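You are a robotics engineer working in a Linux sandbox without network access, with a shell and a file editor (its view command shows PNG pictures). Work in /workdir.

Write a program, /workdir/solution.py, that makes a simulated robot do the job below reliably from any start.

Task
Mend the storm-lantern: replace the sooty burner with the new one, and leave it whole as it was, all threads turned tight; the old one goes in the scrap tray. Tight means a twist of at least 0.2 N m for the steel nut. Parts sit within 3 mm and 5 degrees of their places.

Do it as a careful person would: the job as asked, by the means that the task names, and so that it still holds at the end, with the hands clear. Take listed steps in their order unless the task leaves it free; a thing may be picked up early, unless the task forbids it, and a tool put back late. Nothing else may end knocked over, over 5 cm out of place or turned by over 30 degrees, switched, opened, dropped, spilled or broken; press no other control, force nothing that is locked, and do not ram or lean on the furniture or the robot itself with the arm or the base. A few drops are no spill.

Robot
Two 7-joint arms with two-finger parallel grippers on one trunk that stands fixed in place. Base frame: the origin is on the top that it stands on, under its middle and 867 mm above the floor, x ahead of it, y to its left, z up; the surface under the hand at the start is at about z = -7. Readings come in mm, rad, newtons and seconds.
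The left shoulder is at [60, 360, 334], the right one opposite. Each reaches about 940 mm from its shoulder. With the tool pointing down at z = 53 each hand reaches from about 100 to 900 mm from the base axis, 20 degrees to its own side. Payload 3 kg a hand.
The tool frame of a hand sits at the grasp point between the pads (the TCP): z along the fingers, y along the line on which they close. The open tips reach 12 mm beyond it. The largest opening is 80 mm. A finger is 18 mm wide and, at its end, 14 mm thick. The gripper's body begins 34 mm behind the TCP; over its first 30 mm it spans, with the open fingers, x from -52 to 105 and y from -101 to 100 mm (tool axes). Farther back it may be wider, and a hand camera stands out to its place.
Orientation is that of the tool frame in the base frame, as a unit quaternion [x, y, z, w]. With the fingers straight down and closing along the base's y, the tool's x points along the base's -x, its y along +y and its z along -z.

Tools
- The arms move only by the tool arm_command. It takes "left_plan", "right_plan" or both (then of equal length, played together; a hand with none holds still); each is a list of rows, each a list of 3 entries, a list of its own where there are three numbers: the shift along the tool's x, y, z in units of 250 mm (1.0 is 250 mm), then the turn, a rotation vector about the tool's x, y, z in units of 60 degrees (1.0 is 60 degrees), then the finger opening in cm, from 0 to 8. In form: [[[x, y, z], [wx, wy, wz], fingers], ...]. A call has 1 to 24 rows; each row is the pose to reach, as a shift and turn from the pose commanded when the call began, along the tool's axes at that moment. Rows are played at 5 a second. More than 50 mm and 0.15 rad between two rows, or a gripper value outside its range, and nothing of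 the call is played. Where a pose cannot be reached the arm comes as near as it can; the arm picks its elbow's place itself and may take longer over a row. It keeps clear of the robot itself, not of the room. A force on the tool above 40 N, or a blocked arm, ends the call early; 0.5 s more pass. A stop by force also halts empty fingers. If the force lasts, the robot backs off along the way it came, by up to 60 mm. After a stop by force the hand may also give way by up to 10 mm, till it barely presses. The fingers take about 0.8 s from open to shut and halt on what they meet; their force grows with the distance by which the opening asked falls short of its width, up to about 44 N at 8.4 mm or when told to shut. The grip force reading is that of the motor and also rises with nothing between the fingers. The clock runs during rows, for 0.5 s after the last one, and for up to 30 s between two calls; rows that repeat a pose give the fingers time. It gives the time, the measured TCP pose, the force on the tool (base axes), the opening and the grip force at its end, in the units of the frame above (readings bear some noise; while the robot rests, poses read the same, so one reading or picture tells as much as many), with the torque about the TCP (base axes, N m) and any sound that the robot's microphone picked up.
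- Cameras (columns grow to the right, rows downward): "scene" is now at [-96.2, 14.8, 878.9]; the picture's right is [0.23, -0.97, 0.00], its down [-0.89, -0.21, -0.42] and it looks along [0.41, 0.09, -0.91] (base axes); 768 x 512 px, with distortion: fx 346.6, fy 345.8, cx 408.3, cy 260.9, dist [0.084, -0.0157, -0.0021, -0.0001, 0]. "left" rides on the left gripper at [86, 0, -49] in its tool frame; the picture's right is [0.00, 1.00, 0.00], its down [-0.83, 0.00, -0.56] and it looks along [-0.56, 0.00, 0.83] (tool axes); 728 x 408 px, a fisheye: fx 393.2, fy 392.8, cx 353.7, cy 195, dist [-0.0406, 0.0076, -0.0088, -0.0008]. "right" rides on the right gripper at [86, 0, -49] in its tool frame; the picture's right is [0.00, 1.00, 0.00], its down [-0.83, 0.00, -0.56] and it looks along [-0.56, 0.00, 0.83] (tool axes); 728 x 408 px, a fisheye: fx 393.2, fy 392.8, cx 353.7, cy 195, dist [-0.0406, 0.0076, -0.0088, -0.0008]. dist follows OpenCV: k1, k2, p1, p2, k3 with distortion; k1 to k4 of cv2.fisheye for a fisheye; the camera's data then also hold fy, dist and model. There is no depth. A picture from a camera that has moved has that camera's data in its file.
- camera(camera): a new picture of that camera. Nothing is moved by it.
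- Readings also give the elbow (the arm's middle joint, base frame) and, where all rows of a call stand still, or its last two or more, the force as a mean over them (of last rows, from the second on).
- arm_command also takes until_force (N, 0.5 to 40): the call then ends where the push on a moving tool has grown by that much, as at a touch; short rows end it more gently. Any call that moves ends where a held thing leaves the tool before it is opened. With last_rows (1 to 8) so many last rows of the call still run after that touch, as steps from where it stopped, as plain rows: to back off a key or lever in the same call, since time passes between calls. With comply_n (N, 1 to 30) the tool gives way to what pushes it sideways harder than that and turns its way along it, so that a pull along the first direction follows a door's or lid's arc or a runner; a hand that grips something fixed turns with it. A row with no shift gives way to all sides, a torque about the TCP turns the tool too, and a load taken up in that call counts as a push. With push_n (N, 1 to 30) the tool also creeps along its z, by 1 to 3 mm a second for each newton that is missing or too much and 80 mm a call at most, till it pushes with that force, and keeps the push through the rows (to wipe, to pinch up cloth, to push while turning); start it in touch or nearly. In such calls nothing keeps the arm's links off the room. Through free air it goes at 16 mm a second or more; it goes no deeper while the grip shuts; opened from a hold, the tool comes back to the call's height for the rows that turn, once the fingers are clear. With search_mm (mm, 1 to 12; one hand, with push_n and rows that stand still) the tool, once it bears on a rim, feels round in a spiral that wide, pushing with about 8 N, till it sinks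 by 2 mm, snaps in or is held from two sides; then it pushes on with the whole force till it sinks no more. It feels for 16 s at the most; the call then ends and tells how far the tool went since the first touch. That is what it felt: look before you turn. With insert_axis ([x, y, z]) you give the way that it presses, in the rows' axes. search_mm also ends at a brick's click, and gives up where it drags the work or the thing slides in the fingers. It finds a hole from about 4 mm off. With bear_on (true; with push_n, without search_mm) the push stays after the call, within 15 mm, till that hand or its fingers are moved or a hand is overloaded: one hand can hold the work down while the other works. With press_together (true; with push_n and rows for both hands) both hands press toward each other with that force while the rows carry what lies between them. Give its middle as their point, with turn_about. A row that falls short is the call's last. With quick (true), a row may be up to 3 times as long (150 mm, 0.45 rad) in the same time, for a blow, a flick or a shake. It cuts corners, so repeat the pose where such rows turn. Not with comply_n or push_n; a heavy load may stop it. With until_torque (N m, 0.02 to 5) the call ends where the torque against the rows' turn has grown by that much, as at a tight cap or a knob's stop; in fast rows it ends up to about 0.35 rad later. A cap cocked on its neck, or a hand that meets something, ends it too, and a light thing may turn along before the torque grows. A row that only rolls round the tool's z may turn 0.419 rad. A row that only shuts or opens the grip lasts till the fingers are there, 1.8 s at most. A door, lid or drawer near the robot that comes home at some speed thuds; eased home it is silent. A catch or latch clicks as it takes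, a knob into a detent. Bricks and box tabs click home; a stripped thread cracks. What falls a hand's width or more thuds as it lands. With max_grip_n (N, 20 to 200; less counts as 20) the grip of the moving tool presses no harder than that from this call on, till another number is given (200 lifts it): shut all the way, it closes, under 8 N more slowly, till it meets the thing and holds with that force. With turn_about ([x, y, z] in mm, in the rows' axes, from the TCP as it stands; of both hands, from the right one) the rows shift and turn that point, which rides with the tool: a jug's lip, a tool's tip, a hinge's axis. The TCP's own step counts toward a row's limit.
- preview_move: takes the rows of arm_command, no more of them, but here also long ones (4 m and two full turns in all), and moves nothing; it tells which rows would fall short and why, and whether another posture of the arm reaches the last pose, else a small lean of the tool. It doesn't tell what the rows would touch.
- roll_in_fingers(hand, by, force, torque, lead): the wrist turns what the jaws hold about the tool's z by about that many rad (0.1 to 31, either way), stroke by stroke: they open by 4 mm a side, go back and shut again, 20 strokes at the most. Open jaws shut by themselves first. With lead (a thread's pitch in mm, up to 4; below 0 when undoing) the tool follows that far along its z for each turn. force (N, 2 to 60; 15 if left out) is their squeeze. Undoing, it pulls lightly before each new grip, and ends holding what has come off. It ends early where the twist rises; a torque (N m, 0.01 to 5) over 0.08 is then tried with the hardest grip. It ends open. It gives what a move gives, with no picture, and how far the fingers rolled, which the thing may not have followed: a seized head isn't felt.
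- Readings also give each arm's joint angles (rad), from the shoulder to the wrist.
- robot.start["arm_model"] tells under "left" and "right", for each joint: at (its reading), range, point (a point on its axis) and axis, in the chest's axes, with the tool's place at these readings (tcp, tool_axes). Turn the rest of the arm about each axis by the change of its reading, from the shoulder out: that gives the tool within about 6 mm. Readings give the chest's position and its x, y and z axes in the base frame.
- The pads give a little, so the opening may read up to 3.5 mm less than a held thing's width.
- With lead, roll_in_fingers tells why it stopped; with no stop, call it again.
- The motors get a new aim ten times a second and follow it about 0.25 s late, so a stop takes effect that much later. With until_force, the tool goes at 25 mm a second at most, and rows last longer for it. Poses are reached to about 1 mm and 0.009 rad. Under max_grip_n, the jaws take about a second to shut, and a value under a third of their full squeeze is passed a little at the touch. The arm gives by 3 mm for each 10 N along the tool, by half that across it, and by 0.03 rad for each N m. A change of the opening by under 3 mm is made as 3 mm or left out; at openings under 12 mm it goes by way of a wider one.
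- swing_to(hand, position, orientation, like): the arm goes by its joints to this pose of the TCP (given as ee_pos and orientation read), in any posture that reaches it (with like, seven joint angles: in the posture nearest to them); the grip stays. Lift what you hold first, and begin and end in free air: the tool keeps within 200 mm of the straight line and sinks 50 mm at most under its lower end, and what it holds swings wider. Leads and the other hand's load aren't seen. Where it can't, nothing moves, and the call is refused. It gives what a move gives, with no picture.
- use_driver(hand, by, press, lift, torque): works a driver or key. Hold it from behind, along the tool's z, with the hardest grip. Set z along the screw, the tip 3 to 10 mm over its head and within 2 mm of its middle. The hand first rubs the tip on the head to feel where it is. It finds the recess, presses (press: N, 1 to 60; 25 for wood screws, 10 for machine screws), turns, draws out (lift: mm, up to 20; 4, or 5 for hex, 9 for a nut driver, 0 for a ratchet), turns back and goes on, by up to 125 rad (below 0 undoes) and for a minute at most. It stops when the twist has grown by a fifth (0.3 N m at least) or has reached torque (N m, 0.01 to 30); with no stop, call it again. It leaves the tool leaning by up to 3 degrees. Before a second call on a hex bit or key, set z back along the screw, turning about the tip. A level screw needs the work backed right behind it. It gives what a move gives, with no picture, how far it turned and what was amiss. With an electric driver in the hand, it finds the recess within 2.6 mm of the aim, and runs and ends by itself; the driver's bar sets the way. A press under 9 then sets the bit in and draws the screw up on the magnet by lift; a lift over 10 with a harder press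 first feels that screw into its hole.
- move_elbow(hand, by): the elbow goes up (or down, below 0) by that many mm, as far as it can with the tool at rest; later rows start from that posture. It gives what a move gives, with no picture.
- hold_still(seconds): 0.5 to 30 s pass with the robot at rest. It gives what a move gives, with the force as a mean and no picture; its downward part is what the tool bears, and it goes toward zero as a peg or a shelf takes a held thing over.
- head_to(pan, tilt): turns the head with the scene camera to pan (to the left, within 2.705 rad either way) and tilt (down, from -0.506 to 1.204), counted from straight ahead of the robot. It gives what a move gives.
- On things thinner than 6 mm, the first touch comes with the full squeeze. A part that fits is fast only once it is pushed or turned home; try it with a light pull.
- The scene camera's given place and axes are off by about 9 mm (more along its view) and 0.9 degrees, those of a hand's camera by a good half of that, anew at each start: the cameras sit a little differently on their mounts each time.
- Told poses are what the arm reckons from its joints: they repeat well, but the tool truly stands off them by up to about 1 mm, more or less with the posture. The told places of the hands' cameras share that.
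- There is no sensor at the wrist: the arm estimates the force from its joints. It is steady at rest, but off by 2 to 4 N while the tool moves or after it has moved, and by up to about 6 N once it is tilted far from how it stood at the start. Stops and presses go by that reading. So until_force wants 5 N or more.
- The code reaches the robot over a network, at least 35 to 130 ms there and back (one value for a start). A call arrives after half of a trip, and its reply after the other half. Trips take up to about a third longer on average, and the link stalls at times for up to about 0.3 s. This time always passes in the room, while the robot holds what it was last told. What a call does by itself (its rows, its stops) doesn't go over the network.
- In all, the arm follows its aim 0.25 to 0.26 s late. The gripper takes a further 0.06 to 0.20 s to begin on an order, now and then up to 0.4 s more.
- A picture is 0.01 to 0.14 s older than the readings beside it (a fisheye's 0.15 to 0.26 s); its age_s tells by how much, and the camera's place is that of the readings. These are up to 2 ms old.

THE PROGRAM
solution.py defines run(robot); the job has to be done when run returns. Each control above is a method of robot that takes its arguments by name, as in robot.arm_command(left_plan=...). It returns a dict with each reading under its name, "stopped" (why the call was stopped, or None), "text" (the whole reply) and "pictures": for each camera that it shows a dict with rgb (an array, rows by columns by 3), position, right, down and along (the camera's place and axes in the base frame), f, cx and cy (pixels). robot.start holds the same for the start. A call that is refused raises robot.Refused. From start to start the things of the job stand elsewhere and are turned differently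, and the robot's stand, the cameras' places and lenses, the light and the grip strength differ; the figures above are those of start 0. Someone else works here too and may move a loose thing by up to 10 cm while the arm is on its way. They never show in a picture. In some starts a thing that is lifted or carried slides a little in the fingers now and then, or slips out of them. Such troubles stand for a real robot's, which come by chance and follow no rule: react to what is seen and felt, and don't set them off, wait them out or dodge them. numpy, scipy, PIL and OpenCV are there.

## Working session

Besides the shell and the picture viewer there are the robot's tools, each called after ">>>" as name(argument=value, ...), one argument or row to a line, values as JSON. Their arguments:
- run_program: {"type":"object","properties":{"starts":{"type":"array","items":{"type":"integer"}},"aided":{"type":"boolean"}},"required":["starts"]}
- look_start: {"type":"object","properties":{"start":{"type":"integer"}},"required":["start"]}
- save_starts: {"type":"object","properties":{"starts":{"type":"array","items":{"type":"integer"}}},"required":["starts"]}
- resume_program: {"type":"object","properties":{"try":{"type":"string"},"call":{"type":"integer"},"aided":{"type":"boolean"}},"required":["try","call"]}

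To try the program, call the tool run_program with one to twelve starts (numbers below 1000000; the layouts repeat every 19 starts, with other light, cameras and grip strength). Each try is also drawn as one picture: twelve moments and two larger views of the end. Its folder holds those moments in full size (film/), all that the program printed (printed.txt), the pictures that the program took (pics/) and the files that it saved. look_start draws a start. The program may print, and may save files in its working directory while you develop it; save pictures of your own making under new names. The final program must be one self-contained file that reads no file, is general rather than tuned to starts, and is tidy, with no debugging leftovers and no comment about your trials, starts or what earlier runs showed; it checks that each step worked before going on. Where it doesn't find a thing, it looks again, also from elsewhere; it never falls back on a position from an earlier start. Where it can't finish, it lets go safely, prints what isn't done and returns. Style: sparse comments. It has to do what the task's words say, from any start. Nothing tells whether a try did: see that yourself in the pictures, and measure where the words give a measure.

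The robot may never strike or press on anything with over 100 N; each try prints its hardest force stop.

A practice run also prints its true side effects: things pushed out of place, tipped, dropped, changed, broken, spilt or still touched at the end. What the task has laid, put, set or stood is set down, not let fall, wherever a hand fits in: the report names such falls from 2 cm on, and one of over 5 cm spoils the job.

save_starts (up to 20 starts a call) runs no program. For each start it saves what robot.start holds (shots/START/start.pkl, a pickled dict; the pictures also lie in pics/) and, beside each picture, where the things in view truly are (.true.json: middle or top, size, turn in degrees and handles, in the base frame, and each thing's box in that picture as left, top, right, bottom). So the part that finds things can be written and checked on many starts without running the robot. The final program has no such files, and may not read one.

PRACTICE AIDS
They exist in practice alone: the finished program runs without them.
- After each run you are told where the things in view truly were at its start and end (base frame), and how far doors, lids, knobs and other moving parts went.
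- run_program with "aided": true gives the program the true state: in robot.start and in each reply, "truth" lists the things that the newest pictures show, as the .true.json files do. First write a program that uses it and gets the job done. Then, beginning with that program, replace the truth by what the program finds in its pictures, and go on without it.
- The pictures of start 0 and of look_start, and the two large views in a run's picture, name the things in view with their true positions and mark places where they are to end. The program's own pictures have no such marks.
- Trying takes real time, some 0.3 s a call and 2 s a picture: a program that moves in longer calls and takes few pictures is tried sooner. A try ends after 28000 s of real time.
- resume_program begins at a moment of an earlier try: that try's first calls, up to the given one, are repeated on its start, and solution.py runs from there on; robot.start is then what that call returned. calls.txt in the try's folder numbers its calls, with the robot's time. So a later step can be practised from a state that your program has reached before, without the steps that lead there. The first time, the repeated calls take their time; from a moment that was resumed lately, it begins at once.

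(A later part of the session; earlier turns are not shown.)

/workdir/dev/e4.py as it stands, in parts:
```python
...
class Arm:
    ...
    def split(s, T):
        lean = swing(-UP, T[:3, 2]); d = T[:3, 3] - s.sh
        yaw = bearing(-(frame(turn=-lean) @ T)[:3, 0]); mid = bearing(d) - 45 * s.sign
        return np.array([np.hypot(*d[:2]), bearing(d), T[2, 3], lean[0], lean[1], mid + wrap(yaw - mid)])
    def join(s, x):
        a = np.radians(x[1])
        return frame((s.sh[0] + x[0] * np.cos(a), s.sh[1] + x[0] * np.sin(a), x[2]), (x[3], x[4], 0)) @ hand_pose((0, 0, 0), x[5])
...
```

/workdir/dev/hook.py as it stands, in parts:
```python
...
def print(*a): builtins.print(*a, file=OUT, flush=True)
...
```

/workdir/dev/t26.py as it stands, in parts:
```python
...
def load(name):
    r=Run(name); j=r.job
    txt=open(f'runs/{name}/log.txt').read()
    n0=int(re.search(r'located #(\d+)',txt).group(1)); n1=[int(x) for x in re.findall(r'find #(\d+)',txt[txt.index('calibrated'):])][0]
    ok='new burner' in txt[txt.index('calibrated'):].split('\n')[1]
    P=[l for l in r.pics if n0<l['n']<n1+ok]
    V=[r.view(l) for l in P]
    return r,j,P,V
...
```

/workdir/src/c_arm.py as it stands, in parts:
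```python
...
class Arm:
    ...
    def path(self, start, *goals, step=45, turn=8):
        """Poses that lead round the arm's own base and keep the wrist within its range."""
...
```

```bash
cd /workdir && sed -n 1130,1560p solution.py
```

```text
    def follow_load(self, views, part):
        """A held part may slide down, or swivel between the pads."""
        held, down = part.pose, -part.base.world[2, :3] * (1, 0, 1)
        best = SURE / 2, held
        for angle in sorted(range(-90, 91, 15), key=abs):
            for slide, swivel in product((0, 4, 8), (6,) if angle else (.3, 6)):
                part.pose = frame(down * slide, (0, angle, 0)) @ held
                spread = 4, .1, 2 if part.paint == 'glass' else 4, .3, swivel, .3 if part.round else 4
                score = track(views, part, spread, self.scene) * min(in_sight(views, part, self.scene) / 90, 1)
                doubt = (slide + swivel) / 150 + (apart(held, part.pose)[1] > 8) / 12
                best = max(best, (score - doubt, part.pose), key=FIRST)
            if best[0] > SURE:
                break
        part.pose = best[1]
        if apart(held, part.pose)[1] > 8:
            raise Setback(f'the {part.name} has turned in the fingers')

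    def grasps(self, part, pose, gone=()):
        """For each arm and way of holding the part at that pose: the least cost and the hand's pose."""
        points, found = np.r_[self.obstacles(part, *gone), carry(pose, part.cloud)], {}
        for (bend, side, hands), arm in product(part.holds(pose, 6), self.arms):
            cost, _, hand = self.choose([(0, arm, hand) for hand in hands], part.gap, points)
            if hand is not None:
                found[arm, bend, side] = cost, hand
        return found

    def tilt_cost(self, tilt):
        return (1.5 + len(self.detours)) * abs(tilt)

    def best_grasp(self, part, onward):
        """One of the onward grasps if that is handy, else one from which the part can be set down better."""
        options = [(np.inf, None, None)]
        detour = 20 + 8 * len(self.detours) + min((cost for cost, _ in onward.values()), default=0)
        for key, (cost, hand) in self.grasps(part, part.world).items():
            if key in onward:
                options.append((cost + onward[key][0], key, hand))
            options.append((cost + detour + self.tilt_cost(part.least_tilt(inv(part.world) @ hand)), key, hand))
        return min(options, key=FIRST)[1:]

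    def take(self, part, onward=None):
        self.unload()
        part.fumbles += 1
        if part.fumbles > 2 and part.fumbles % 2 and part.width < 40:
            arm = self.fish(part)
        else:
            key, hand = self.best_grasp(part, onward or {})
            if not key:
                if part.paint == 'glass' and part.tilt > 45:  # the two ends of the glass are alike
                    part.upend()
                self.make_way(part)
                part.lost = part.base is None and part.fumbles == 2
                self.stuck(f'no hand can get at the {part.name}')
            arm = key[0]
            self.close_in(arm, part, hand)
        arm.grip(part)
        self.lift(arm, part)
        part.fumbles = 0

    def fish(self, part):
        """Bring the fingers round the bulk of a small part, however it lies; it counts as lost till it is put down."""
        place, gap = part.bulk, part.gap + 8
        hands = [hand_pose(place, yaw, pitch) for yaw in range(0, 360, 10) for pitch in range(-20, 51, 10)]
        options = [(2 * rise + 6 * abs(hand[:3, 1] @ part.world[:3, 2]), arm, raised(hand, rise))
                   for arm, hand, rise in product(self.arms, hands, range(1, 16, 3))]
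        _, arm, hand = self.choose(options, gap, self.obstacles(part))
        self.lose(part)
        if arm is None:
            self.stuck(f'no hand can get at the {part.name}')
        arm.gap = gap
        self.travel(arm, backed(hand, 45), hand)
        arm.creep(hand)
        arm.refused.append(hand)
        yaw = bearing(part.world[:3, 2])
        part.pose = frame(place - UP * part.radius) @ part.resting(90, yaw + wrap(bearing(hand[:3, 1]) + 90 - yaw, 180))
        return arm

    def unload(self):
        for arm in self.arms:
            if arm.load:
                self.set_aside(arm.load)

    def make_way(self, part):
        """Move a bigger part that keeps the hands from this one."""
        near = [other for other in self.others(part) if isinstance(other, Part) and other.base is None
                and other.width > part.width and norm((other.bulk - part.bulk)[:2]) < 130]
        grasps = self.grasps(part, part.world, near)
        if len(grasps) > len(self.grasps(part, part.world)):
            self.book(part, part.world, grasps)
            self.take(min(near, key=lambda other: norm(other.bulk - part.bulk) - other.width))
            self.unload()

    def stuck(self, trouble):
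        """With no way left, those that were given up get another chance."""
        for arm in self.arms:
            arm.refused.clear()
        raise Setback(trouble)

    def close_in(self, arm, part, hand):
        """Bring the open fingers round the part, looking from above what it stands on and from close by."""
        grasp, arm.gap = inv(part.world) @ hand, part.gap
        above = part.base.top - carry(part.pose, UP * part.height)[2] if part.base else 0
        for rise in (above + 5, 0) if above > 10 else (0,):
            self.travel(arm, raised(backed(part.world @ grasp, 36), rise), part.world @ grasp)
            self.watch(arm, part)
        arm.settle(backed(part.world @ grasp, 22))
        arm.creep(part.world @ grasp)

    def lift(self, arm, part):
        """Draw the gripped part up, and see that what it sat on stays behind."""
        home, start = part.base, arm.aim
        arm.hold(part)
        arm.move(raised(start, part.depth + 4) if home else raised(backed(start, 24), 8), step=4 if home else 8)
        views = [arm.snap()] if home else []
        if in_sight(views, home, self.scene) > 40 and track(views, home, home.spread(3, .1), self.scene) < SURE:
            arm.move(start, step=4)
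            self.release(arm, home)
            raise Setback(f'the {part.name} did not come free')

    def spare_places(self, part, tilt):
        """Poses for the part on free wood on or near the board, with their costs."""
        room = self.bench.room(self.others(part))
        spots, space = GRID[::5, ::5].reshape(-1, 2), room[::5, ::5].ravel()
        edge, foot = self.bench.overhang(spots), max(part.width, part.top * bool(tilt)) / 2
        costs = (norm(spots - part.centre[:2], axis=1) / 120 + (edge.clip(0) / 50) ** 1.5
                 + (25 + .7 * part.top + part.radius - space).clip(0) / 15)
        free = (spots[:, 0] > 170 + np.abs(spots[:, 1]).clip(0, 360) / 3) & (np.minimum(space, np.abs(edge)) > foot + 9)
        rests = [part.resting(tilt, yaw) for yaw in range(0, 360, 30)]
        for k, rest in product(np.flatnonzero(free)[costs[free].argsort()[:180]], rests):
            pose = frame((*spots[k], self.bench.level(spots[k]))) @ rest
            if sample(room, cells(carry(pose, part.cloud))[None]).min() > 10:
                yield costs[k] + apart(pose, part.world)[1] / 400, pose

    def retakes(self, part, tilt, takers):
        """Costs, arms and grasps for taking the part again from that tilt; a lying one so that it can be stood up."""
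        rest = part.resting(tilt, 0)
        grasps = [inv(rest) @ hand for bend, _, hands in part.holds(rest, 45) for hand in hands
                  if (tilt or not bend) and carry(hand, CORNERS)[:, 2].min() > 1.2]
        tilts = [part.least_tilt(grasp) for grasp in grasps]
        return [(2 * (then - min(tilts)) + (0 if tilt else takers.get(arm, np.inf)), arm, grasp)
                for (then, grasp), arm in product(zip(tilts, grasps), self.arms) if then < max(abs(tilt), 1)]

    def book(self, part, pose, grasps):
        """Keep other parts away from the room that this one and its best grasp need at that pose."""
        for _, hand in sorted(grasps.values(), key=FIRST)[:1]:
            self.booked.append((part, hand, laden(carry(inv(hand) @ pose, part.cloud))))

    def best_place(self, part, arm, grasp, takers):
        """The best place for a part that is held like that and is to be taken again: cost, pose, hand's pose."""
        points, best = self.obstacles(part), (np.inf, None, None)
        for tilt, leaving in part.set_downs(grasp):
            if self.tilt_cost(tilt) > best[0]:
                break
            retakes = self.retakes(part, tilt, takers)
            for cost, pose in self.spare_places(part, tilt):
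                cost += self.tilt_cost(tilt) + 40 * sum(max(apart(pose, used)) < 35 for used in self.detours)
                if cost < best[0]:
                    cost += self.choose([(0, arm, pose @ leaving)], part.gap, points)[0]
                if cost < best[0]:
                    cost += sum(60 / (1 + hand_gaps(hand, other.gap, carry(pose, part.cloud), blocks).min())
                                for other, hand, blocks in self.booked if other is not part)
                for spin in (0, 180) if part.lost else (0,):
                    if cost < best[0]:
                        options = [(extra, taker, turned(pose, spin) @ hand) for extra, taker, hand in retakes]
                        cost += min(self.choose(options, part.gap, points)[0], 80 + 3 * abs(tilt)) / 2
                if cost < best[0]:
                    best = cost, pose, pose @ leaving
        return best

    def set_aside(self, part, onward=None):
        """Put the held part where it can be taken again: by the same hand, or by one with an onward grasp."""
        arm = part.base
        takers = {key[0]: cost for key, (cost, _) in sorted((onward or {}).items(), key=lambda item: -item[1][0])}
        takers = {taker: cost - min(takers.values()) for taker, cost in takers.items()} or {arm: 0}
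        _, pose, hand = self.best_place(part, arm, inv(part.pose), takers)
        if pose is None:
            part.pose = arm.grasp  # the table will right a part that has swivelled
            self.stuck(f'there is no room for the {part.name}')
        self.detours.append(pose)
        self.set_down(part, hand, None)

    def set_down(self, part, hand, home):
        """Lower the part till it bears on the table or the tray."""
        arm, place = part.base, inv(world_of(home)) @ hand @ part.pose
        self.travel(arm, raised(hand, 70), hand)
        self.watch(arm, home or part)
        hand = world_of(home) @ place @ inv(part.pose)
        arm.move(raised(hand, 24), step=20)
        if not arm.move(raised(hand, -16), step=1.8, until_force=7):
            arm.refuse(f'nothing took the weight of the {part.name}')
        # A touch that comes early by the same height twice in a row is the table's after all.
        before, self.misfit = self.misfit, arm.world[2, 3] - hand[2, 3]
        if self.misfit > 3 and abs(self.misfit - before) > 2 and not part.lost:
            arm.move(raised(arm.aim, 20), step=10)
            arm.refuse(f'something lies under the {part.name}')
        self.release(arm, None)

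    def release(self, arm, home):
        part = arm.load
        arm.let_go(home)
        arm.move(backed(arm.aim, 36), step=15)
        if not part.lost:
            self.watch(arm, part)


# ---------------------------------------------------------------- the job

TIGHT = 0.22  # N m


class Repair(Handler):
    def __init__(self, robot):
        lantern = self.lantern = Thing('lantern', TANK, 160)
        self.tray, self.nuts = Thing('scrap tray', TRAY), [Nut(lantern, x) for x in POSTS]
        self.hood = Part('hood', HOOD, lantern, (0, 0, 151.5), 26, 16.5, 16.5, 65, 80)
        self.chimney = Part('chimney', CHIMNEY, lantern, (0, 0, 49), 9, 101, 95, 55, 80, squeeze=20, tilts=(0, 90))
        self.sooty, self.new = (
            Part(name, burner(paint, wick), lantern, (0, 0, 39), 10, 32, 20, 33, 48, tilts=(0, 51, 90, 121))
            for name, paint, wick in (('sooty burner', 'soot', 'soot'), ('new burner', 'brass', 'white')))
        fitted = [*self.nuts, self.hood, self.chimney, self.sooty]
        for part in fitted:
            part.pose, part.base, part.lost = raised(part.seat, -THREAD * (part in self.nuts)), self.lantern, False
        super().__init__(robot, [self.lantern, self.tray, self.new, *fitted])
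        self.plans, self.setbacks = {}, (Setback, robot.Refused)

    def steps(self):
        yield 'draw the hands back', self.draw_back
        yield 'find the lantern, the tray and the new burner', self.get_bearings
        yield 'plan where to set things aside', self.allot
        yield 'get the new burner ready', self.prepare
        yield from self.opening()
        yield 'put the sooty burner in the scrap tray', self.scrap
        yield from self.closing()
        for _ in range(2):
            yield 'make sure that the new burner sits in its socket', self.review
        yield 'make sure that the sooty burner is still in the tray', self.scrap

    def opening(self):
        for nut in self.nuts:
            yield 'undo a nut and set it aside', partial(self.unscrew, nut)
        for part in (self.hood, self.chimney):
            yield f'take the {part.name} off', partial(self.remove, part)
        for nut in self.nuts:
            yield 'pick up a nut that has fallen', partial(self.tidy, nut)

    def closing(self):
        for part in (self.new, self.chimney, self.hood):
            yield f'fit the {part.name}', partial(self.install, part)
        for nut in self.nuts:
            yield 'put a nut on and run it down', partial(self.run_down, nut)
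        for nut in self.nuts[::-1]:
            yield 'tighten a nut', partial(self.tighten, nut)

    def attempt(self, step):
        """Repeat a step till it tells that it is done."""
        self.detours.clear()
        for arm in self.arms:
            arm.refused.clear()
        for _ in range(TRIES):
            try:
                for arm in self.arms:
                    arm.recover()
                for thing in self.things:
                    if thing.lost and thing.pose is not None and thing.base not in self.arms:
                        self.locate(thing)
                if step():
                    return
            except self.setbacks as trouble:
                print(f'Trying again: {trouble}')
        raise Failure('it went wrong too often')

    def draw_back(self):
        for arm in self.arms:
            arm.draw_back()
        return True

    def get_bearings(self):
        views = self.survey()
        for arm in self.arms:
            seat_camera([view for view in views if view.camera is arm.camera])
        self.locate(self.lantern, views)
        self.calibrate()
        for thing in (self.new, self.tray):
            thing.lost = find(views, thing, self.others(thing), self.bench) == 0
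        self.bench.chart(views, self.scene, self.lantern)
        for thing in (self.new, self.tray):
            self.locate(thing, views)
        stand = Thing('burner stand', STAND, tilts=(0,))
        if find(views, stand, self.scene, self.bench) > .3 and self.bench.overhang(stand.bulk[:2]) < 0:
            stand.lost = False
            self.things.append(stand)
            self.bench.chart(views, self.scene, self.lantern)
        return True

    def calibrate(self):
        """Find how the cameras sit on the hands, from looks at the lantern from all round."""
        views, free = [], {self.lantern: (9, 9, 9, .01, .01, 9)}
        for arm in sorted(self.arms, key=lambda arm: arm is not self.active):
            own = list(self.circle(arm, self.lantern.centre))
            views += own
            free[arm.camera] = 4, 4, 4, .6, .6, .6
            for slacks in ((24, 18, 14) + COARSE, COARSE):
                fit(views, free, self.scene, slacks)
            if len(own) < 2 or match(own, self.lantern, self.scene) < SURE:
                raise Setback('the looks at the lantern do not agree')

    def circle(self, arm, target):
        away, middle = unit((target - arm.shoulder) * (1, 1, 0)), bearing(target - arm.shoulder) - 45 * arm.sign
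        for turn, pitch in ((0, 25), (-60, 0), (-120, 0), (60, 0), (120, 0)):
            options = [(abs(slant - pitch) / 5 + abs(out) / 60 + rise / 50, arm,
                        backed(hand_pose(target + out * away, middle + turn, slant), 90 + rise))
                       for slant in (0, 25) for out in (0, 50, -50, 100) for rise in (0, 50)]
            _, _, pose = self.choose(options, 80, self.obstacles())
            if pose is not None:
                with suppress(Setback):
                    self.travel(arm, pose)
                    yield arm.snap()

    def allot(self):
        """Before anything is set aside, book the room that the hands and the hood will need."""
        fitted, hood = [thing for thing in self.things if thing.base is self.lantern], self.hood
        for part, pose in ((self.new, self.new.goal), (self.sooty, raised(self.tray.world, 4))):
            self.book(part, pose, self.grasps(part, pose, fitted))
        best, grasps = (np.inf, hood.world), self.grasps(hood, hood.world, fitted)
        for (arm, *_), (cost, hand) in sorted(grasps.items(), key=lambda item: item[1][0])[:6]:
            extra, pose, _ = self.best_place(hood, arm, inv(hood.world) @ hand, {arm: 0})
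            best = min(best, (2 * cost + extra, pose), key=FIRST)
        self.plans[hood] = self.grasps(hood, best[1], fitted)
        self.book(hood, best[1], self.plans[hood])
        return True

    def prepare(self):
        """While the table is still clear, stand the new burner where the hand that will fit it can take it."""
        part = self.new
        onward = self.grasps(part, part.goal, [thing for thing in self.things if thing.base is self.lantern])
        if part.base is None:
            key, hand = self.best_grasp(part, onward)
            if key and (key in onward or not onward or len(self.detours) > 4):
                self.book(part, part.world, {key: (0, hand)})
                return True
            self.take(part, onward)
        self.set_aside(part, onward)

    def remove(self, part):
        """Set a part aside if it is on the lantern, or has fallen on top of it."""
        under = self.bench.level(part.bulk[:2], self.others(part))
        if part.base is self.lantern or part.base is None and min(under, part.bulk[2]) > self.bench.top + 100:
            self.take(part, self.plans.get(part))
        self.unload()
        return True

    def tidy(self, nut):
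        """While the open lantern leaves the hands room, put a fallen nut right side up in a handy place."""
        self.unload()
        if not (nut.lost or nut.dropped or nut.tilt > 25) or nut.fumbles > 3 or len(self.detours) > 5:
            return True
        if not nut.lost:
            self.take(nut)

    def scrap(self):
        part, floor = self.sooty, raised(self.tray.world, 4)
        inside = part.base is None and (np.abs(carry(inv(floor), part.bulk)) < (42, 32, 32)).all()
        if inside and (not part.dropped or part.fumbles > 3):
            return True
        poses = [floor @ part.resting(90, yaw) for yaw in (90, 270) if part.tilt > 25] + [floor]
        onward = {key: grasp for pose in poses for key, grasp in self.grasps(part, pose).items()}
        if part.base not in self.arms:
            self.take(part, onward)
        options = [(abs(tilt) / 5, part.base, floor @ part.resting(tilt, yaw) @ leaving)
                   for tilt, leaving in part.set_downs(inv(part.pose)) for yaw in range(0, 360, 10)]
        _, _, hand = self.choose(options, part.gap + 4, self.obstacles())
        if hand is None:
            self.set_aside(part, onward)
        else:
            self.set_down(part, hand, self.tray)

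    def install(self, part):
        if part.base is self.lantern and not part.dropped:
            return True
        if part.base not in self.arms:
            self.take(part, self.grasps(part, part.goal))
        arm, seat = part.base, part.goal
        options = [(0, arm, turned(seat, spin) @ inv(part.pose)) for spin in range(0, 360, 4 if part.round else 360)]
        _, _, hand = self.choose(options, part.gap, self.obstacles())
        if hand is None or part.lost:
            self.set_aside(part, self.grasps(part, seat))
        else:
            self.insert(part, inv(self.lantern.world) @ hand @ part.pose)

    def insert(self, part, place):
        """Lower the held part into its place, feeling round a little where it lands too high."""
        def hand(x=0, y=0):
            return self.lantern.world @ place @ frame((x, y, 0)) @ inv(part.pose)

        arm = part.base
        for height in (max(part.depth + 45, self.lantern.top + 15 - place[2, 3]), part.depth + 10):
            self.travel(arm, raised(hand(), height), hand())
            self.watch(arm, self.lantern)
        for offset in ((0, 0), (1.1, 0), (-1.1, 0), (0, 1.1), (0, -1.1), (2.2, 0), (-2.2, 0)):
            home = hand(*offset)
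            arm.settle(raised(home, part.depth + 2))
            arm.move(raised(home, 1.5 if part in self.nuts else -1), step=2, until_force=7)
            if arm.world[2, 3] - home[2, 3] < 4.5:
                return self.release(arm, self.lantern)
            arm.move(raised(home, part.depth + 10), step=5)
            self.watch(arm, self.lantern)
        self.set_aside(part)
        raise Setback(f'the {part.name} did not go into its place')

    def stroke(self, nut, short):
        """The longest turn that one grip can give the nut: its angle, the arm, and its clockwise end.
        The fingers have room to open at its ends; all along it if it may be cut short."""
        points, options = self.obstacles(nut), []
        for pitch, arm in product((0, 20, -15, 30), self.arms):
            if pitch and any(option[0] > (60 if short else 170) for option in options):
                break
            middle = bearing(nut.centre - arm.shoulder) - 45 * arm.sign
            poses = [hand_pose(nut.centre, middle + 4 * k, pitch) for k in range(-37, 38)]
            roomy = [hand_gaps(raised(pose, -3 * short), nut.gap, points).min() > 1.2 for pose in poses]
            free = [self.effort(arm, pose) + self.effort(arm, backed(pose, 36)) < CRAMPED
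                    and (wide or not short and hand_gaps(pose, nut.width, points).min() > 1)
                    for pose, wide in zip(poses, roomy)]
            for _, span in groupby(range(len(poses)), free.__getitem__):
                ends = [k for k in span if free[k] and roomy[k]]
                if ends:
                    options.append((4 * (ends[-1] - ends[0]), arm, poses[ends[0]]))
        if short and not any(option[0] > 45 for option in options):
            return self.stroke(nut, False)
        if not any(option[0] > 30 for option in options):
            self.stuck('no hand can turn the nut')
        return max(options, key=lambda option: option[0] * (1.4 if option[1] is self.active else 1))
```

View /workdir/runs/032_start103/film.png

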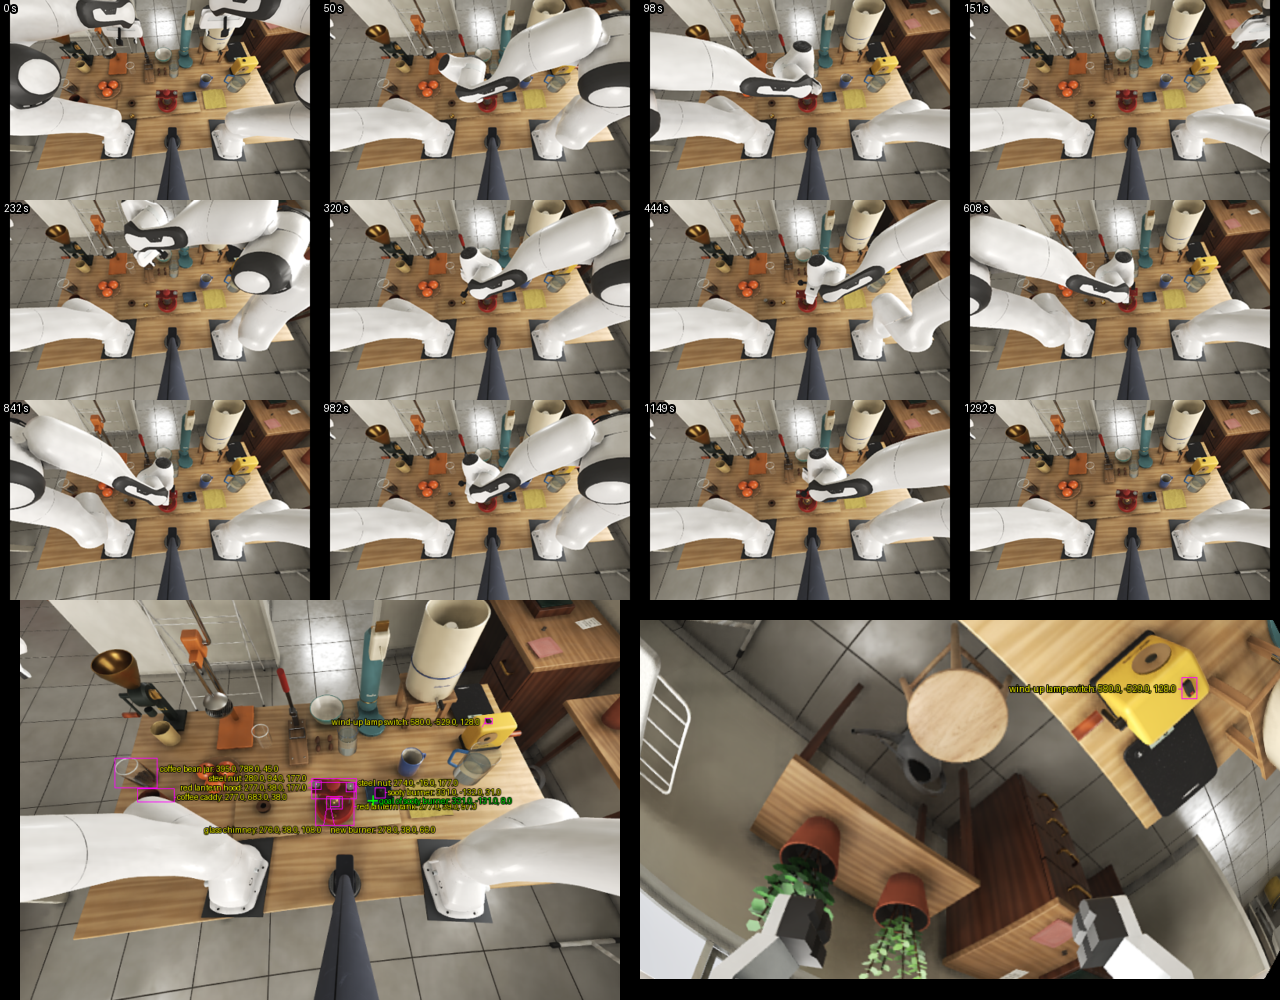

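```bash
cd /workdir && sed -n 660,826p solution.py; sed -n 880,931p solution.py; ls runs/032_start103/pics | head -8; ls runs/032_start103/pics | wc -l; cut -d' ' -f4- runs/032_start103/calls.txt | sort | uniq -c
```

```text
        for z in heights[3:]:
            above = morph(layers[-1], cv2.MORPH_DILATE, 3) & morph(taken, cv2.MORPH_DILATE, 6)
            layers.append(above & ~wood_behind(z) & (z < 115 + (beyond / 13) ** 2))  # only low things adjoin the board
        solid = np.array(layers)[:, ::4, ::4]
        solid[heights < 220] |= ((np.abs(beyond - 162) < 12) & (GRID[..., 0] > 300))[::4, ::4]  # glass shows no colour
        k, i, j = np.nonzero(solid & ~binary_erosion(solid, border_value=1))
        self.clutter = np.c_[GRID[4 * i, 4 * j], heights[k]]

    def fit_board(self, views, tones, scene):
        """The board is yellower than the table and has a thin shadow round it."""
        yellow = top_view(views, [-np.clip(t @ HUE, -.035, .025) for t in tones], self.top)
        light = top_view(views, [t[..., 2] - cv2.GaussianBlur(t[..., 2], (25, 25), 8) for t in tones], self.top)
        turns, scores = [frame(turn=UP * yaw) for yaw in range(-40, 41)], []
        for turn in turns:
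            score = contrast(yellow, carry(turn, BOARD), 8) + .3 * contrast(light, carry(turn, BOARD), 1)
            for thing in (thing for thing in scene if not isinstance(thing, Part)):
                score[(np.abs((thing.centre[:2] - GRID) @ turn[:2, :2]) > BOARD[-1, :2] - 30).any(2)] *= .6
            scores.append(score)
        k, i, j = np.unravel_index(np.argmax(scores), np.shape(scores))
        self.board = frame((*GRID[i, j], self.top)) @ turns[k]

    def overhang(self, xy):
        return (np.abs((xy - self.board[:2, 3]) @ self.board[:2, :2]) - BOARD[-1, :2]).max(-1)

    def level(self, xy, things=()):
        """The height of the wood, or of one of the things where a part can come to lie on it."""
        z = np.where(self.overhang(xy) < 0, self.top, self.table)
        for pose, deck in ((thing.world, solid) for thing in things if not thing.round for solid in thing.solids[:2]):
            off = (xy - carry(pose, deck.middle)[:2]) @ pose[:2, :2] / np.ptp(deck.points, axis=0)[:2]
            z = np.where(norm(off, 4, axis=-1) < .5, np.maximum(z, carry(pose, deck.points)[:, 2].max()), z)
        return z

    def room(self, things):
        """For each cell, the distance to anything but bare wood."""
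        return CELL * cv2.distanceTransform((self.bare & ~footprints(things)).astype(np.uint8), cv2.DIST_L2, 5)


# ---------------------------------------------------------------- arms

# The hand as blocks in the tool's frame: middle, half size, corner radius. The first is a finger.
HAND = np.array([(0, 7.25, -12, 9.5, 7.25, 22.5, 0), (0, 0, -44, 23, 101, 10, 8), (0, 0, -82, 32, 103, 28, 15),
                 (-38, 0, -64, 14, 17, 19, 0), (86, 0, -54, 20, 16, 24, 0), (50, 0, -70, 30, 9, 15, 0),
                 (0, 0, -123, 45, 45, 13, 45), (0, 0, -215, 90, 90, 80, 90)])
CORNERS = np.concatenate([block[:3] + block[3:6] * list(product((-1, 1), repeat=3)) for block in HAND])
# Points of the hand that keep away from the other arm, and the cost of a pose that barely does.
SPINE, CRAMPED = ((0, 0, -90), (0, 0, 0), (0, 0, -220), (0, 70, -70), (0, -70, -70), (105, 0, -54)), 40
# The wrist and forearm as rows of balls: distance up the forearm, sideways spread, radius.
LINKS = (0, 85, 66), (90, 70, 62), (180, 40, 65)
# The robot's two pedestals and its mast.
TRUNK = np.concatenate([lathe(None, *((r, z) for z in range(0, 450, 25))).points[::4] + (x, y, 0)
                        for x, y, r in ((60, 360, 68), (60, -360, 68), (0, 0, 40))])


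def hand_gaps(pose, opening, points, blocks=HAND):
    """The distance from each block of the hand to the nearest of the points."""
    local = carry(inv(pose), points)
    local = np.r_[local[(np.abs(local[:, :2]) < 170).all(1) & (local[:, 2] < 150)], [(0, 0, 500)]]
    local = np.repeat(local[None], len(blocks), 0)
    local[0, :, 1] = np.abs(local[0, :, 1]) - opening / 2 - .665 * np.clip(-5 - local[0, :, 2], 0, 20)
    out = np.abs(local - blocks[:, None, :3]) - blocks[:, None, 3:6]
    side = norm(np.maximum(out[..., :2] + blocks[:, None, 6:], 0), axis=2) - blocks[:, 6:]
    return np.hypot(np.maximum(side, 0), np.maximum(out[..., 2], 0)).min(1)


def laden(points):
    """The hand's blocks and one more round the points of its load."""
    return np.r_[HAND, [(*(points.max(0) + points.min(0)) / 2, *np.ptp(points, axis=0) / 2, 0)]]


class Arm:
    def __init__(self, robot, side):
        self.robot, self.side, self.sign = robot, side, 1 if side == 'left' else -1
        self.shoulder = np.array([60., 360 * self.sign, 334])
        self.rest, self.parked = hand_pose((380, 770 * self.sign, 450), 40 * self.sign), False
        self.read(robot.start)
        self.aim, self.gap, self.load, self.grasp = self.world, 80, None, None
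        self.target, self.refused = self.rest, []
        picture = robot.start['pictures'][side]
        told = frame(picture['position'], rotvec(np.array([picture[k] for k in ('right', 'down', 'along')]).T))
        self.camera = Body([], inv(self.world) @ told, self)

    def read(self, reply):
        turn = Rotation.from_quat(reply[self.side + '_orientation']).as_rotvec(degrees=True)
        self.world = frame(reply[self.side + '_ee_pos'], turn)
        self.opening, self.joints = reply[self.side + '_grip_width'], reply[self.side + '_joint angles']
        self.twist, self.elbow = reply[self.side + '_ft_torque'][2], reply[self.side + '_elbow'] - self.shoulder

    def posture(self, pose):
        """With the elbow up: the wrist's centre from the shoulder, the forearm's way, the way on to the hand."""
        axis = pose[:3, 2]
        wrist = pose[:3, 3] - 207 * axis - self.shoulder
        offset = outward = unit(wrist * (1, 1, 0))
        for _ in range(3):
            centre = wrist - 88 * offset
            span = norm(centre)
            dip = np.arccos(min((span ** 2 + 47624) / (785.6 * span), 1)) + .21 - np.arcsin(centre[2] / span)
            forearm = unit(centre * (1, 1, 0)) * np.cos(dip) - UP * np.sin(dip)
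            offset = unit(forearm + outward - axis * (axis @ (forearm + outward)))
        return centre, forearm, offset

    def strain(self, pose):
        """How awkward the pose is; infinite where it is out of reach."""
        centre, forearm, offset = self.posture(pose)
        span, roll = norm(centre), wrap(bearing(-offset @ pose[:3, :2]) + 45 * self.sign)
        across = unit(np.array([-centre[1], centre[0], 0]))
        kinked = pose[:3, 2] @ np.cross(across, forearm) < .4 * abs(pose[:3, 2] @ across) - .15
        fold = 209 - np.hypot(norm(centre[:2]), max(centre[2], 0))
        if kinked or fold > 0 or span > 712 or abs(roll) > 148:
            return np.inf
        room = norm(carry(pose, SPINE)[:, :2] - self.shoulder[:2] * (1, -1), axis=1)
        cramp = 0 if room[0] > max(215 - pose[2, 3] / 6, 180) else CRAMPED if room.min() > 146 else np.inf
        return ((span - 450) / 240) ** 4 + 10 * np.exp(fold / 20) + (roll / 150) ** 4 + 6 * norm(pose[:2, 2]) + cramp

    def link_gap(self, pose, points):
        centre, forearm, offset = self.posture(pose)
        sides = np.outer((-1, 0, 1), np.cross(pose[:3, 2], offset))
        return min(cdist(self.shoulder + centre - up * forearm + spread * sides, points).min(initial=1e3) - radius
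                   for up, spread, radius in LINKS)

    def polar(self, pose):
        lean, out = swing(-UP, pose[:3, 2]), pose[:3, 3] - self.shoulder
        yaw, middle = bearing(-(frame(turn=-lean) @ pose)[:3, 0]), bearing(out) - 45 * self.sign
        return np.array([norm(out[:2]), bearing(out), pose[2, 3], *lean[:2], middle + wrap(yaw - middle)])

    def path(self, start, *goals, step=45, turn=8):
        """Poses that lead round the arm's own base and keep the wrist within its range."""
        poses = []
        for a, b in zip((start,) + goals, goals):
            first, last, farthest = self.polar(a), self.polar(b), max(a[0, 3], b[0, 3], 400)
            count, excess = 1, 1
            while excess >= 1:
                count = int(np.ceil(count * excess))
                leg = [a]
                for radius, azimuth, z, *lean, yaw in np.linspace(first, last, count + 1)[1:]:
                    x, y, _ = carry(frame(self.shoulder, UP * azimuth), (radius, 0, 0))
                    leg.append(frame((min(x, farthest), y, z), (*lean, 0)) @ hand_pose((0, 0, 0), yaw))
                excess = (np.array([apart(p, q) for p, q in zip(leg, leg[1:])]) / (step, turn)).max() - 1e-6
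            poses += leg[1:]
        return poses

    def plan(self, poses):
        moves = [inv(self.aim) @ pose for pose in poses]
        rows = [[(move[:3, 3] / 250).tolist(), (rotvec(move) / 60).tolist(), self.gap / 10] for move in moves]
        return {self.side + '_plan': rows}

    def can_reach(self, *goals):
        try:
            reply = self.robot.preview_move(**self.plan(self.path(self.aim, *goals, step=180, turn=45)))
        except self.robot.Refused:
            return False
        return 'fall short' not in reply['text']

    def refuse(self, trouble):
        self.refused.append(self.target)
        raise Setback(trouble)

    def play(self, poses, **options):
        """Run through the poses; tell whether an expected touch ended it."""
        for k in range(0, len(poses), 24):
            rows = poses[k:k + 24]
            reply = self.robot.arm_command(**self.plan(rows), **options)
            self.read(reply)
            trouble = reply['stopped'] or ('a pose was out of reach' if 'out of reach' in reply['text'] else '')
            touched = 'as much as was asked' in trouble
            if touched:
                way = unit(rows[-1][:3, 3] - self.aim[:3, 3])
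                self.aim = frame(way * (way @ (self.world - rows[-1])[:3, 3])) @ rows[-1]
            self.refuse('the hand met something')

    def settle(self, goal):
        """Come down to a pose in steps, taking out the error that the joints' friction leaves."""
        for height in (6, 3, 0):
            self.move(raised(goal, height))
            error = (self.world - self.aim)[:3, 3]
            self.aim = frame(error) @ self.aim
            if norm(error[:2]) < .3:
                break

    def revolve(self, angle, rise=0., turn=23.8):
        """Turn about the vertical through the grasp point."""
        count = int(abs(angle) / (turn if self.aim[2, 2] < -.9999 else min(turn, 8))) + 1
        poses = [raised(turned(self.aim, angle * k / count), rise * k / count) for k in range(1, count + 1)]
        self.play(poses + poses[-1:])

    def fingers(self, gap, **options):
        self.gap = gap
        self.play([self.aim] * 2, **options)

    def grip(self, part, squeeze=None):
        gap = self.gap
        self.fingers(part.width - 14, max_grip_n=squeeze or part.squeeze)
        if not -3.5 < self.opening - part.width < (16 if part.lost else 3.5):
            self.fingers(gap)
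            raise Setback(f'the fingers did not close on the {part.name}')

    def hold(self, part):
        part.attach(self)
        if part.round:
            part.pose = part.pose @ frame(turn=UP * (bearing(part.pose[1]) - 90))
        part.pose[1, 3] = 0
        self.load, self.grasp, part.dropped = part, part.pose, False

    def let_go(self, home):
        part, self.load = self.load, None
        part.attach(home)
        part.topple()
        self.fingers(float(np.clip(self.opening + 8, part.gap, 80)))

    def recover(self):
        """After a setback: give up a load that is gone, and let go of what isn't a load."""
        if self.load and self.opening < self.load.width - 5:
            self.load.lost = self.load.dropped = True
            self.let_go(None)
        if self.load is None and self.gap < self.opening - 3:
            self.fingers(min(self.opening + 10, 80))
            self.move(backed(self.aim, 36), step=15)

    def snap(self):
        return View(self.robot.camera(camera=self.side)['pictures'][self.side], self.world, self.camera, self.opening)
000_left.json
000_left.png
000_right.json
000_right.png
000_scene.json
000_scene.png
009_left.json
009_left.png
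268
    564 arm_command
    131 camera
     54 preview_move
     30 swing_to
```

```bash
cd /workdir && cat runs/032_start103/pics/009_left.json; cat > dev/pp.py <<'E'
import sys, json, glob, os, numpy as np
run=sys.argv[1]; lo,hi=(int(sys.argv[2]),int(sys.argv[3])) if len(sys.argv)>2 else (0,1e9)
T={int(l.split()[0]):l.split()[1] for l in open(f'runs/{run}/calls.txt') if l[0].isdigit()}
C=np.array([[0,1,0],[-.83,0,-.56],[-.56,0,.83]]).T
out=[]
for f in sorted(glob.glob(f'runs/{run}/pics/*.json'), key=lambda f:int(os.path.basename(f).split('_')[0])):
    b=os.path.basename(f); n=int(b.split('_')[0])
    if 'scene' in b or 'true' in b or not lo<=n<=hi: continue
    d=json.load(open(f))
    R=np.array([d[k] for k in('right','down','along')]).T@np.linalg.inv(C)
    p=np.array(d['position'])-R@[86,0,-49]
    out.append('%d%s %s y%d l%d'%(n,b.split('_')[1][0],','.join(str(int(x)) for x in p),np.degrees(np.arctan2(-R[1,0],-R[0,0])),np.degrees(np.arccos(min(1,-R[2,2])))))
print(' | '.join(out))
E
python3 dev/pp.py 032_start103
```

```text
{"position": [293.3, 159.4, 476.4], "right": [0.0, 1.0, -0.001], "down": [0.9971, 0.0001, 0.0759], "along": [0.0759, -0.001, -0.9971], "f": 393.2, "cx": 353.7, "cy": 195.0, "fy": 392.8, "dist": [-0.0406, 0.0076, -0.0088, -0.0008], "model": "fisheye", "age_s": 0.246}0l 522,267,352 y0 l2 | 0r 513,-230,403 y0 l2 | 9l 343,159,391 y0 l29 | 12l 343,479,390 y0 l29 | 21r 344,-479,390 y0 l29 | 24r 344,-159,389 y0 l29 | 29r 276,36,322 y100 l2 | 33r 265,75,245 y106 l24 | 36r 276,38,254 y46 l2 | 40r 276,37,254 y-13 l2 | 44r 274,38,253 y166 l2 | 47r 276,37,253 y-133 l2 | 55l 268,0,245 y-100 l24 | 63l 276,38,253 y-161 l2 | 66l 276,37,253 y139 l2 | 70l 275,38,254 y-41 l2 | 78l 275,38,253 y18 l2 | 88r 203,261,171 y139 l20 | 102l 330,-130,158 y-99 l2 | 108l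 195,279,45 y-24 l49 | 123l 260,201,93 y59 l49 | 128l 274,224,46 y59 l51 | 138r 268,210,54 y65 l20 | 150r 280,220,93 y119 l20 | 156r 273,231,56 y119 l20 | 160r 276,94,221 y-38 l2 | 172r 277,93,222 y-38 l2 | 183r 277,94,223 y-38 l3 | 194r 277,94,223 y-38 l2 | 210r 276,93,224 y-38 l2 | 221r 277,93,225 y-38 l2 | 231r 277,93,226 y-38 l2 | 247r 277,93,226 y-38 l2 | 254r 277,92,209 y-102 l2 | 261r 300,360,89 y60 l2 | 266r 300,360,55 y60 l2 | 271r 275,-15,221 y-44 l2 | 280r 275,-16,221 y-45 l2 | 288r 275,-16,222 y-45 l2 | 299r 276,-17,223 y-45 l2 | 310r 275,-16,223 y-44 l2 | 320r 275,-16,224 y-44 l2 | 331r 275,-16,226 y-45 l2 | 341r 275,-17,226 y-45 l2 | 348r 275,-17,209 y-109 l2 | 353r 360,339,80 y-149 l2 | 359r 360,339,46 y-149 l2 | 370l 275,38,230 y-90 l2 | 372l 275,39,208 y-90 l2 | 379l 276,38,202 y-90 l2 | 384l 379,260,80 y0 l2 | 389l 379,259,47 y0 l2 | 393l 276,38,230 y-132 l2 | 395l 276,38,189 y-133 l2 | 402l 275,38,167 y-132 l2 | 407l 399,59,165 y-30 l2 | 412l 399,59,132 y-30 l2 | 423r 276,37,230 y-126 l2 | 425r 276,37,111 y-126 l2 | 430r 275,37,89 y-126 l2 | 439r 331,-132,111 y-63 l2 | 445r 330,-132,75 y-63 l2 | 450r 279,220,72 y35 l2 | 462r 276,37,236 y-127 l2 | 464r 276,37,95 y-127 l2 | 472r 275,37,110 y-127 l2 | 478r 401,58,133 y29 l2 | 488r 276,39,304 y49 l2 | 490r 275,38,173 y49 l2 | 498r 275,38,190 y49 l2 | 508l 380,260,48 y0 l2 | 516l 275,39,243 y-90 l2 | 518l 275,38,207 y-90 l3 | 526l 276,39,206 y-90 l2 | 534r 300,360,55 y84 l2 | 544r 277,93,249 y129 l2 | 546r 277,92,214 y129 l2 | 554r 277,93,227 y129 l2 | 556r 277,92,227 y-102 l2 | 567r 277,92,226 y-102 l2 | 576r 276,93,224 y-102 l2 | 587r 277,93,225 y-102 l2 | 597r 277,93,224 y-102 l2 | 607r 277,93,222 y-102 l2 | 618r 278,93,222 y-102 l2 | 626r 277,93,221 y141 l2 | 637r 356,335,46 y48 l10 | 647r 273,-16,251 y124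 l10 | 649r 274,-15,216 y124 l10 | 654r 277,-21,228 y124 l10 | 657r 275,-17,226 y-108 l2 | 668r 274,-17,225 y-109 l2 | 678r 275,-17,223 y-109 l2 | 687r 275,-18,223 y-109 l2 | 695r 276,-17,222 y-109 l2 | 710r 276,-18,222 y-109 l2 | 719r 275,-18,221 y-108 l2 | 729r 274,-17,221 y146 l2 | 737r 275,-18,220 y146 l2 | 743r 275,-18,184 y138 l2 | 745r 275,-17,184 y130 l2 | 747r 275,-17,184 y122 l2 | 749r 275,-17,184 y114 l2 | 751r 275,-17,184 y106 l2 | 753r 275,-17,184 y99 l2 | 755r 275,-17,184 y91 l2 | 757r 275,-17,184 y83 l2 | 759r 275,-16,184 y75 l2 | 761r 276,-16,184 y67 l2 | 763r 275,-16,184 y58 l2 | 766r 275,-16,184 y51 l2 | 768r 276,-16,184 y43 l3 | 770r 276,-16,184 y35 l2 | 773r 275,-17,216 y34 l2 | 778r 279,92,221 y141 l2 | 786r 278,92,184 y133 l2 | 788r 278,92,184 y125 l2 | 790r 278,92,184 y117 l2 | 792r 278,92,184 y109 l2 | 795r 279,92,220 y113 l2 | 803r 280,94,184 y103 l2 | 805r 280,94,184 y95 l2 | 807r 280,94,184 y87 l3 | 809r 280,94,184 y78 l2 | 811r 281,94,184 y71 l2 | 813r 281,95,184 y63 l3 | 815r 281,95,184 y55 l3 | 817r 281,95,184 y47 l2 | 819r 281,95,184 y39 l2 | 821r 281,94,184 y31 l2 | 825r 280,93,216 y31 l2 | 828r 276,37,217 y159 l2 | 829r 276,37,217 y159 l2
```

```bash
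cd /workdir && cat > dev/pc.py <<'E'
import sys, json, glob, os, numpy as np
run=sys.argv[1]; lo,hi=(int(sys.argv[2]),int(sys.argv[3])) if len(sys.argv)>2 else (0,1e9)
C=np.array([[0,1,0],[-.83,0,-.56],[-.56,0,.83]]).T
pics=[f for f in sorted(glob.glob(f'runs/{run}/pics/*.json'), key=lambda f:int(os.path.basename(f).split('_')[0])) if 'true' not in f and '/000_' not in f]
k=0;t0=0;line=[]
for l in open(f'runs/{run}/calls.txt'):
    if not l[0].isdigit(): continue
    n,t,_,kind=l.split()[:4]; n=int(n);t=float(t)
    if kind=='camera':
        f=pics[k];k+=1;d=json.load(open(f));b=os.path.basename(f)
        R=np.array([d[x] for x in('right','down','along')]).T@np.linalg.inv(C); p=np.array(d['position'])-R@[86,0,-49]
        if lo<=n<=hi: print(' '.join(line),'#%d %s %s y%d l%d'%(n,b[:-5],','.join(str(int(x)) for x in p),np.degrees(np.arctan2(-R[1,0],-R[0,0])),np.degrees(np.arccos(min(1,-R[2,2])))))
        line=[]
    else: line.append({'arm_command':'','preview_move':'p','swing_to':'S','hold_still':'H'}[kind]+('%.1f'%(t-t0) if kind!='preview_move' else ''))
    t0=t
E
python3 dev/pc.py 032_start103 60 700
```

```text
2.4 p 0.9 S1.3 p 1.1 #65 078_left 275,38,253 y18 l2
25.8 S1.1 5.6 2.6 S1.6 p 1.8 #73 088_right 203,261,171 y139 l20
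3.4 5.6 2.7 S1.4 5.6 1.2 p 1.0 S1.5 p 1.8 #85 102_left 330,-130,158 y-99 l2
15.4 3.2 p 2.2 #90 108_left 195,279,45 y-24 l49
1.1 1.0 1.8 1.8 1.5 3.7 3.2 p 0.9 S1.3 p 1.8 #103 123_left 260,201,93 y59 l49
1.8 3.7 1.2 1.4 #108 128_left 274,224,46 y59 l51
5.8 4.7 S2.0 5.6 1.8 p 2.6 #116 138_right 268,210,54 y65 l20
1.1 1.0 1.0 1.8 1.5 1.6 4.1 2.2 p 1.2 #127 150_right 280,220,93 y119 l20
1.8 3.9 1.1 1.4 #132 156_right 273,231,56 y119 l20
4.1 4.8 p #136 160_right 276,94,221 y-38 l2
1.6 1.0 0.9 1.8 1.2 3.4 1.2 2.5 3.9 #146 172_right 277,93,222 y-38 l2
1.5 1.0 1.0 1.8 1.6 3.4 1.5 1.2 3.8 #156 183_right 277,94,223 y-38 l3
1.6 1.0 1.0 1.8 1.6 3.3 1.2 1.2 3.8 #166 194_right 277,94,223 y-38 l2
1.6 1.0 1.1 1.8 1.6 3.3 1.2 1.2 3.9 p 1.0 S1.7 S1.6 1.2 #181 210_right 276,93,224 y-38 l2
1.6 0.9 1.0 1.8 1.6 3.4 1.2 1.1 3.8 #191 221_right 277,93,225 y-38 l2
1.5 1.0 1.0 1.8 1.5 3.4 1.2 1.2 3.8 #201 231_right 277,93,226 y-38 l2
1.5 1.0 1.0 1.8 1.4 3.3 1.2 1.2 3.8 p 1.0 S1.7 S1.5 1.2 #216 247_right 277,93,226 y-38 l2
1.5 2.0 1.6 3.4 1.8 #222 254_right 277,92,209 y-102 l2
4.1 5.5 1.0 p 1.8 #228 261_right 300,360,89 y60 l2
2.1 3.9 1.2 1.4 #233 266_right 300,360,55 y60 l2
2.2 3.6 p 1.0 #238 271_right 275,-15,221 y-44 l2
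1.5 2.0 1.2 3.3 1.2 2.6 3.7 #246 280_right 275,-16,221 y-45 l2
1.5 2.0 1.6 3.3 1.2 1.2 3.7 #254 288_right 275,-16,222 y-45 l2
1.4 1.0 1.0 1.8 1.6 3.4 1.2 1.1 3.7 #264 299_right 276,-17,223 y-45 l2
1.6 1.0 0.9 1.8 1.4 3.4 1.2 1.2 3.7 #274 310_right 275,-16,223 y-44 l2
1.6 1.0 0.9 1.8 1.6 3.4 1.2 1.2 3.7 #284 320_right 275,-16,224 y-44 l2
1.5 1.0 1.0 1.8 1.6 3.4 1.1 1.2 3.7 #294 331_right 275,-16,226 y-45 l2
1.5 1.0 1.8 1.5 3.4 1.2 1.2 3.7 #303 341_right 275,-17,226 y-45 l2
1.5 1.0 2.0 1.6 3.3 1.8 #310 348_right 275,-17,209 y-109 l2
3.9 3.4 p 2.0 #315 353_right 360,339,80 y-149 l2
2.1 3.8 1.2 1.4 #320 359_right 360,339,46 y-149 l2
2.5 6.1 3.2 S2.1 5.0 p 1.0 S1.4 p 1.1 #331 370_left 275,38,230 y-90 l2
1.4 #333 372_left 275,39,208 y-90 l2
1.4 1.0 1.8 1.7 2.4 #339 379_left 276,38,202 y-90 l2
2.0 3.2 p 1.7 #344 384_left 379,260,80 y0 l2
1.9 3.8 1.6 1.4 #349 389_left 379,259,47 y0 l2
3.0 4.2 p #353 393_left 276,38,230 y-132 l2
2.1 #355 395_left 276,38,189 y-133 l2
1.9 1.0 1.9 2.4 1.6 #361 402_left 275,38,167 y-132 l2
3.6 3.4 p 1.8 #366 407_left 399,59,165 y-30 l2
4.7 3.9 1.4 1.4 #371 412_left 399,59,132 y-30 l2
4.0 4.6 S1.4 6.3 2.9 S1.5 S1.9 p 1.4 #381 423_right 276,37,230 y-126 l2
2.6 #383 425_right 276,37,111 y-126 l2
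1.3 1.9 1.8 1.6 #388 430_right 275,37,89 y-126 l2
2.2 5.4 3.6 p 1.0 S1.2 p 1.9 #397 439_right 331,-132,111 y-63 l2
1.9 4.0 1.2 1.4 #402 445_right 330,-132,75 y-63 l2
3.9 3.3 p 1.6 #407 450_right 279,220,72 y35 l2
1.1 0.9 1.0 1.8 1.6 1.6 2.1 5.4 1.0 p 1.0 #419 462_right 276,37,236 y-127 l2
2.5 #421 464_right 276,37,95 y-127 l2
1.7 1.0 1.0 2.2 1.2 1.4 #428 472_right 275,37,110 y-127 l2
4.7 5.4 1.1 p 1.6 #434 478_right 401,58,133 y29 l2
1.6 0.9 1.0 1.8 2.4 1.6 1.9 1.8 p #444 488_right 276,39,304 y49 l2
5.5 #446 490_right 275,38,173 y49 l2
4.9 1.0 0.9 2.1 1.2 1.4 #453 498_right 275,38,190 y49 l2
2.9 5.2 S1.7 3.9 p 0.9 S1.4 p 2.1 #463 508_left 380,260,48 y0 l2
1.1 2.0 1.8 1.5 1.8 3.2 p #471 516_left 275,39,243 y-90 l2
2.0 #473 518_left 275,38,207 y-90 l3
1.8 1.0 1.0 3.8 1.2 1.4 #480 526_left 276,39,206 y-90 l2
4.0 4.9 S1.3 6.5 4.1 p 2.6 #488 534_right 300,360,55 y84 l2
1.2 1.0 1.0 1.8 1.6 1.7 1.9 2.8 p #498 544_right 277,93,249 y129 l2
2.3 #500 546_right 277,92,214 y129 l2
2.2 0.9 1.0 2.4 1.2 1.4 #507 554_right 277,93,227 y129 l2
2.7 #509 556_right 277,92,227 y-102 l2
1.4 1.0 1.0 1.8 1.6 1.0 3.4 1.2 1.2 3.7 #520 567_right 277,92,226 y-102 l2
1.6 1.9 1.6 1.0 3.4 1.2 1.2 3.7 #529 576_right 276,93,224 y-102 l2
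1.6 0.9 1.0 1.8 1.8 3.4 1.2 1.1 3.8 #539 587_right 277,93,225 y-102 l2
1.5 1.0 1.0 1.8 1.5 3.4 1.2 1.2 3.7 #549 597_right 277,93,224 y-102 l2
1.5 1.0 1.0 1.8 1.7 3.4 1.2 1.2 3.7 #559 607_right 277,93,222 y-102 l2
1.5 1.0 1.0 1.7 1.8 3.4 1.2 1.2 3.7 #569 618_right 278,93,222 y-102 l2
1.5 2.0 1.6 3.3 1.2 2.6 2.7 #577 626_right 277,93,221 y141 l2
1.6 0.9 2.0 1.6 1.4 1.2 2.5 4.9 p 1.8 #588 637_right 356,335,46 y48 l10
1.2 1.0 1.8 1.6 1.6 1.9 3.4 p #597 647_right 273,-16,251 y124 l10
2.6 #599 649_right 274,-15,216 y124 l10
2.2 3.0 1.2 1.4 #604 654_right 277,-21,228 y124 l10
5.0 p #607 657_right 275,-17,226 y-108 l2
1.1 1.0 1.0 1.7 1.8 1.0 3.4 1.6 1.2 3.7 #618 668_right 274,-17,225 y-109 l2
1.1 1.0 1.7 1.6 1.0 3.4 1.2 1.2 3.8 #628 678_right 275,-17,223 y-109 l2
1.1 2.0 1.8 3.4 1.2 1.2 3.7 #636 687_right 275,-18,223 y-109 l2
1.1 2.0 1.8 3.3 1.7 1.1 3.8 #644 695_right 276,-17,222 y-109 l2
1.1 0.9 1.0 1.8 1.6 3.4 1.2 1.1 3.8 p 1.0 S1.3 S1.6 1.2 #659 710_right 276,-18,222 y-109 l2
1.1 1.9 1.6 3.4 1.2 1.2 3.8 #667 719_right 275,-18,221 y-108 l2
1.0 1.0 1.0 1.8 1.6 3.4 1.1 2.6 2.9 #677 729_right 274,-17,221 y146 l2
1.6 2.1 1.6 1.4 1.2 2.6 1.7 #685 737_right 275,-18,220 y146 l2
1.6 2.0 1.4 1.0 1.3 #691 743_right 275,-18,184 y138 l2
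2.0 #693 745_right 275,-17,184 y130 l2
1.9 #695 747_right 275,-17,184 y122 l2
1.9 #697 749_right 275,-17,184 y114 l2
1.9 #699 751_right 275,-17,184 y106 l2
```

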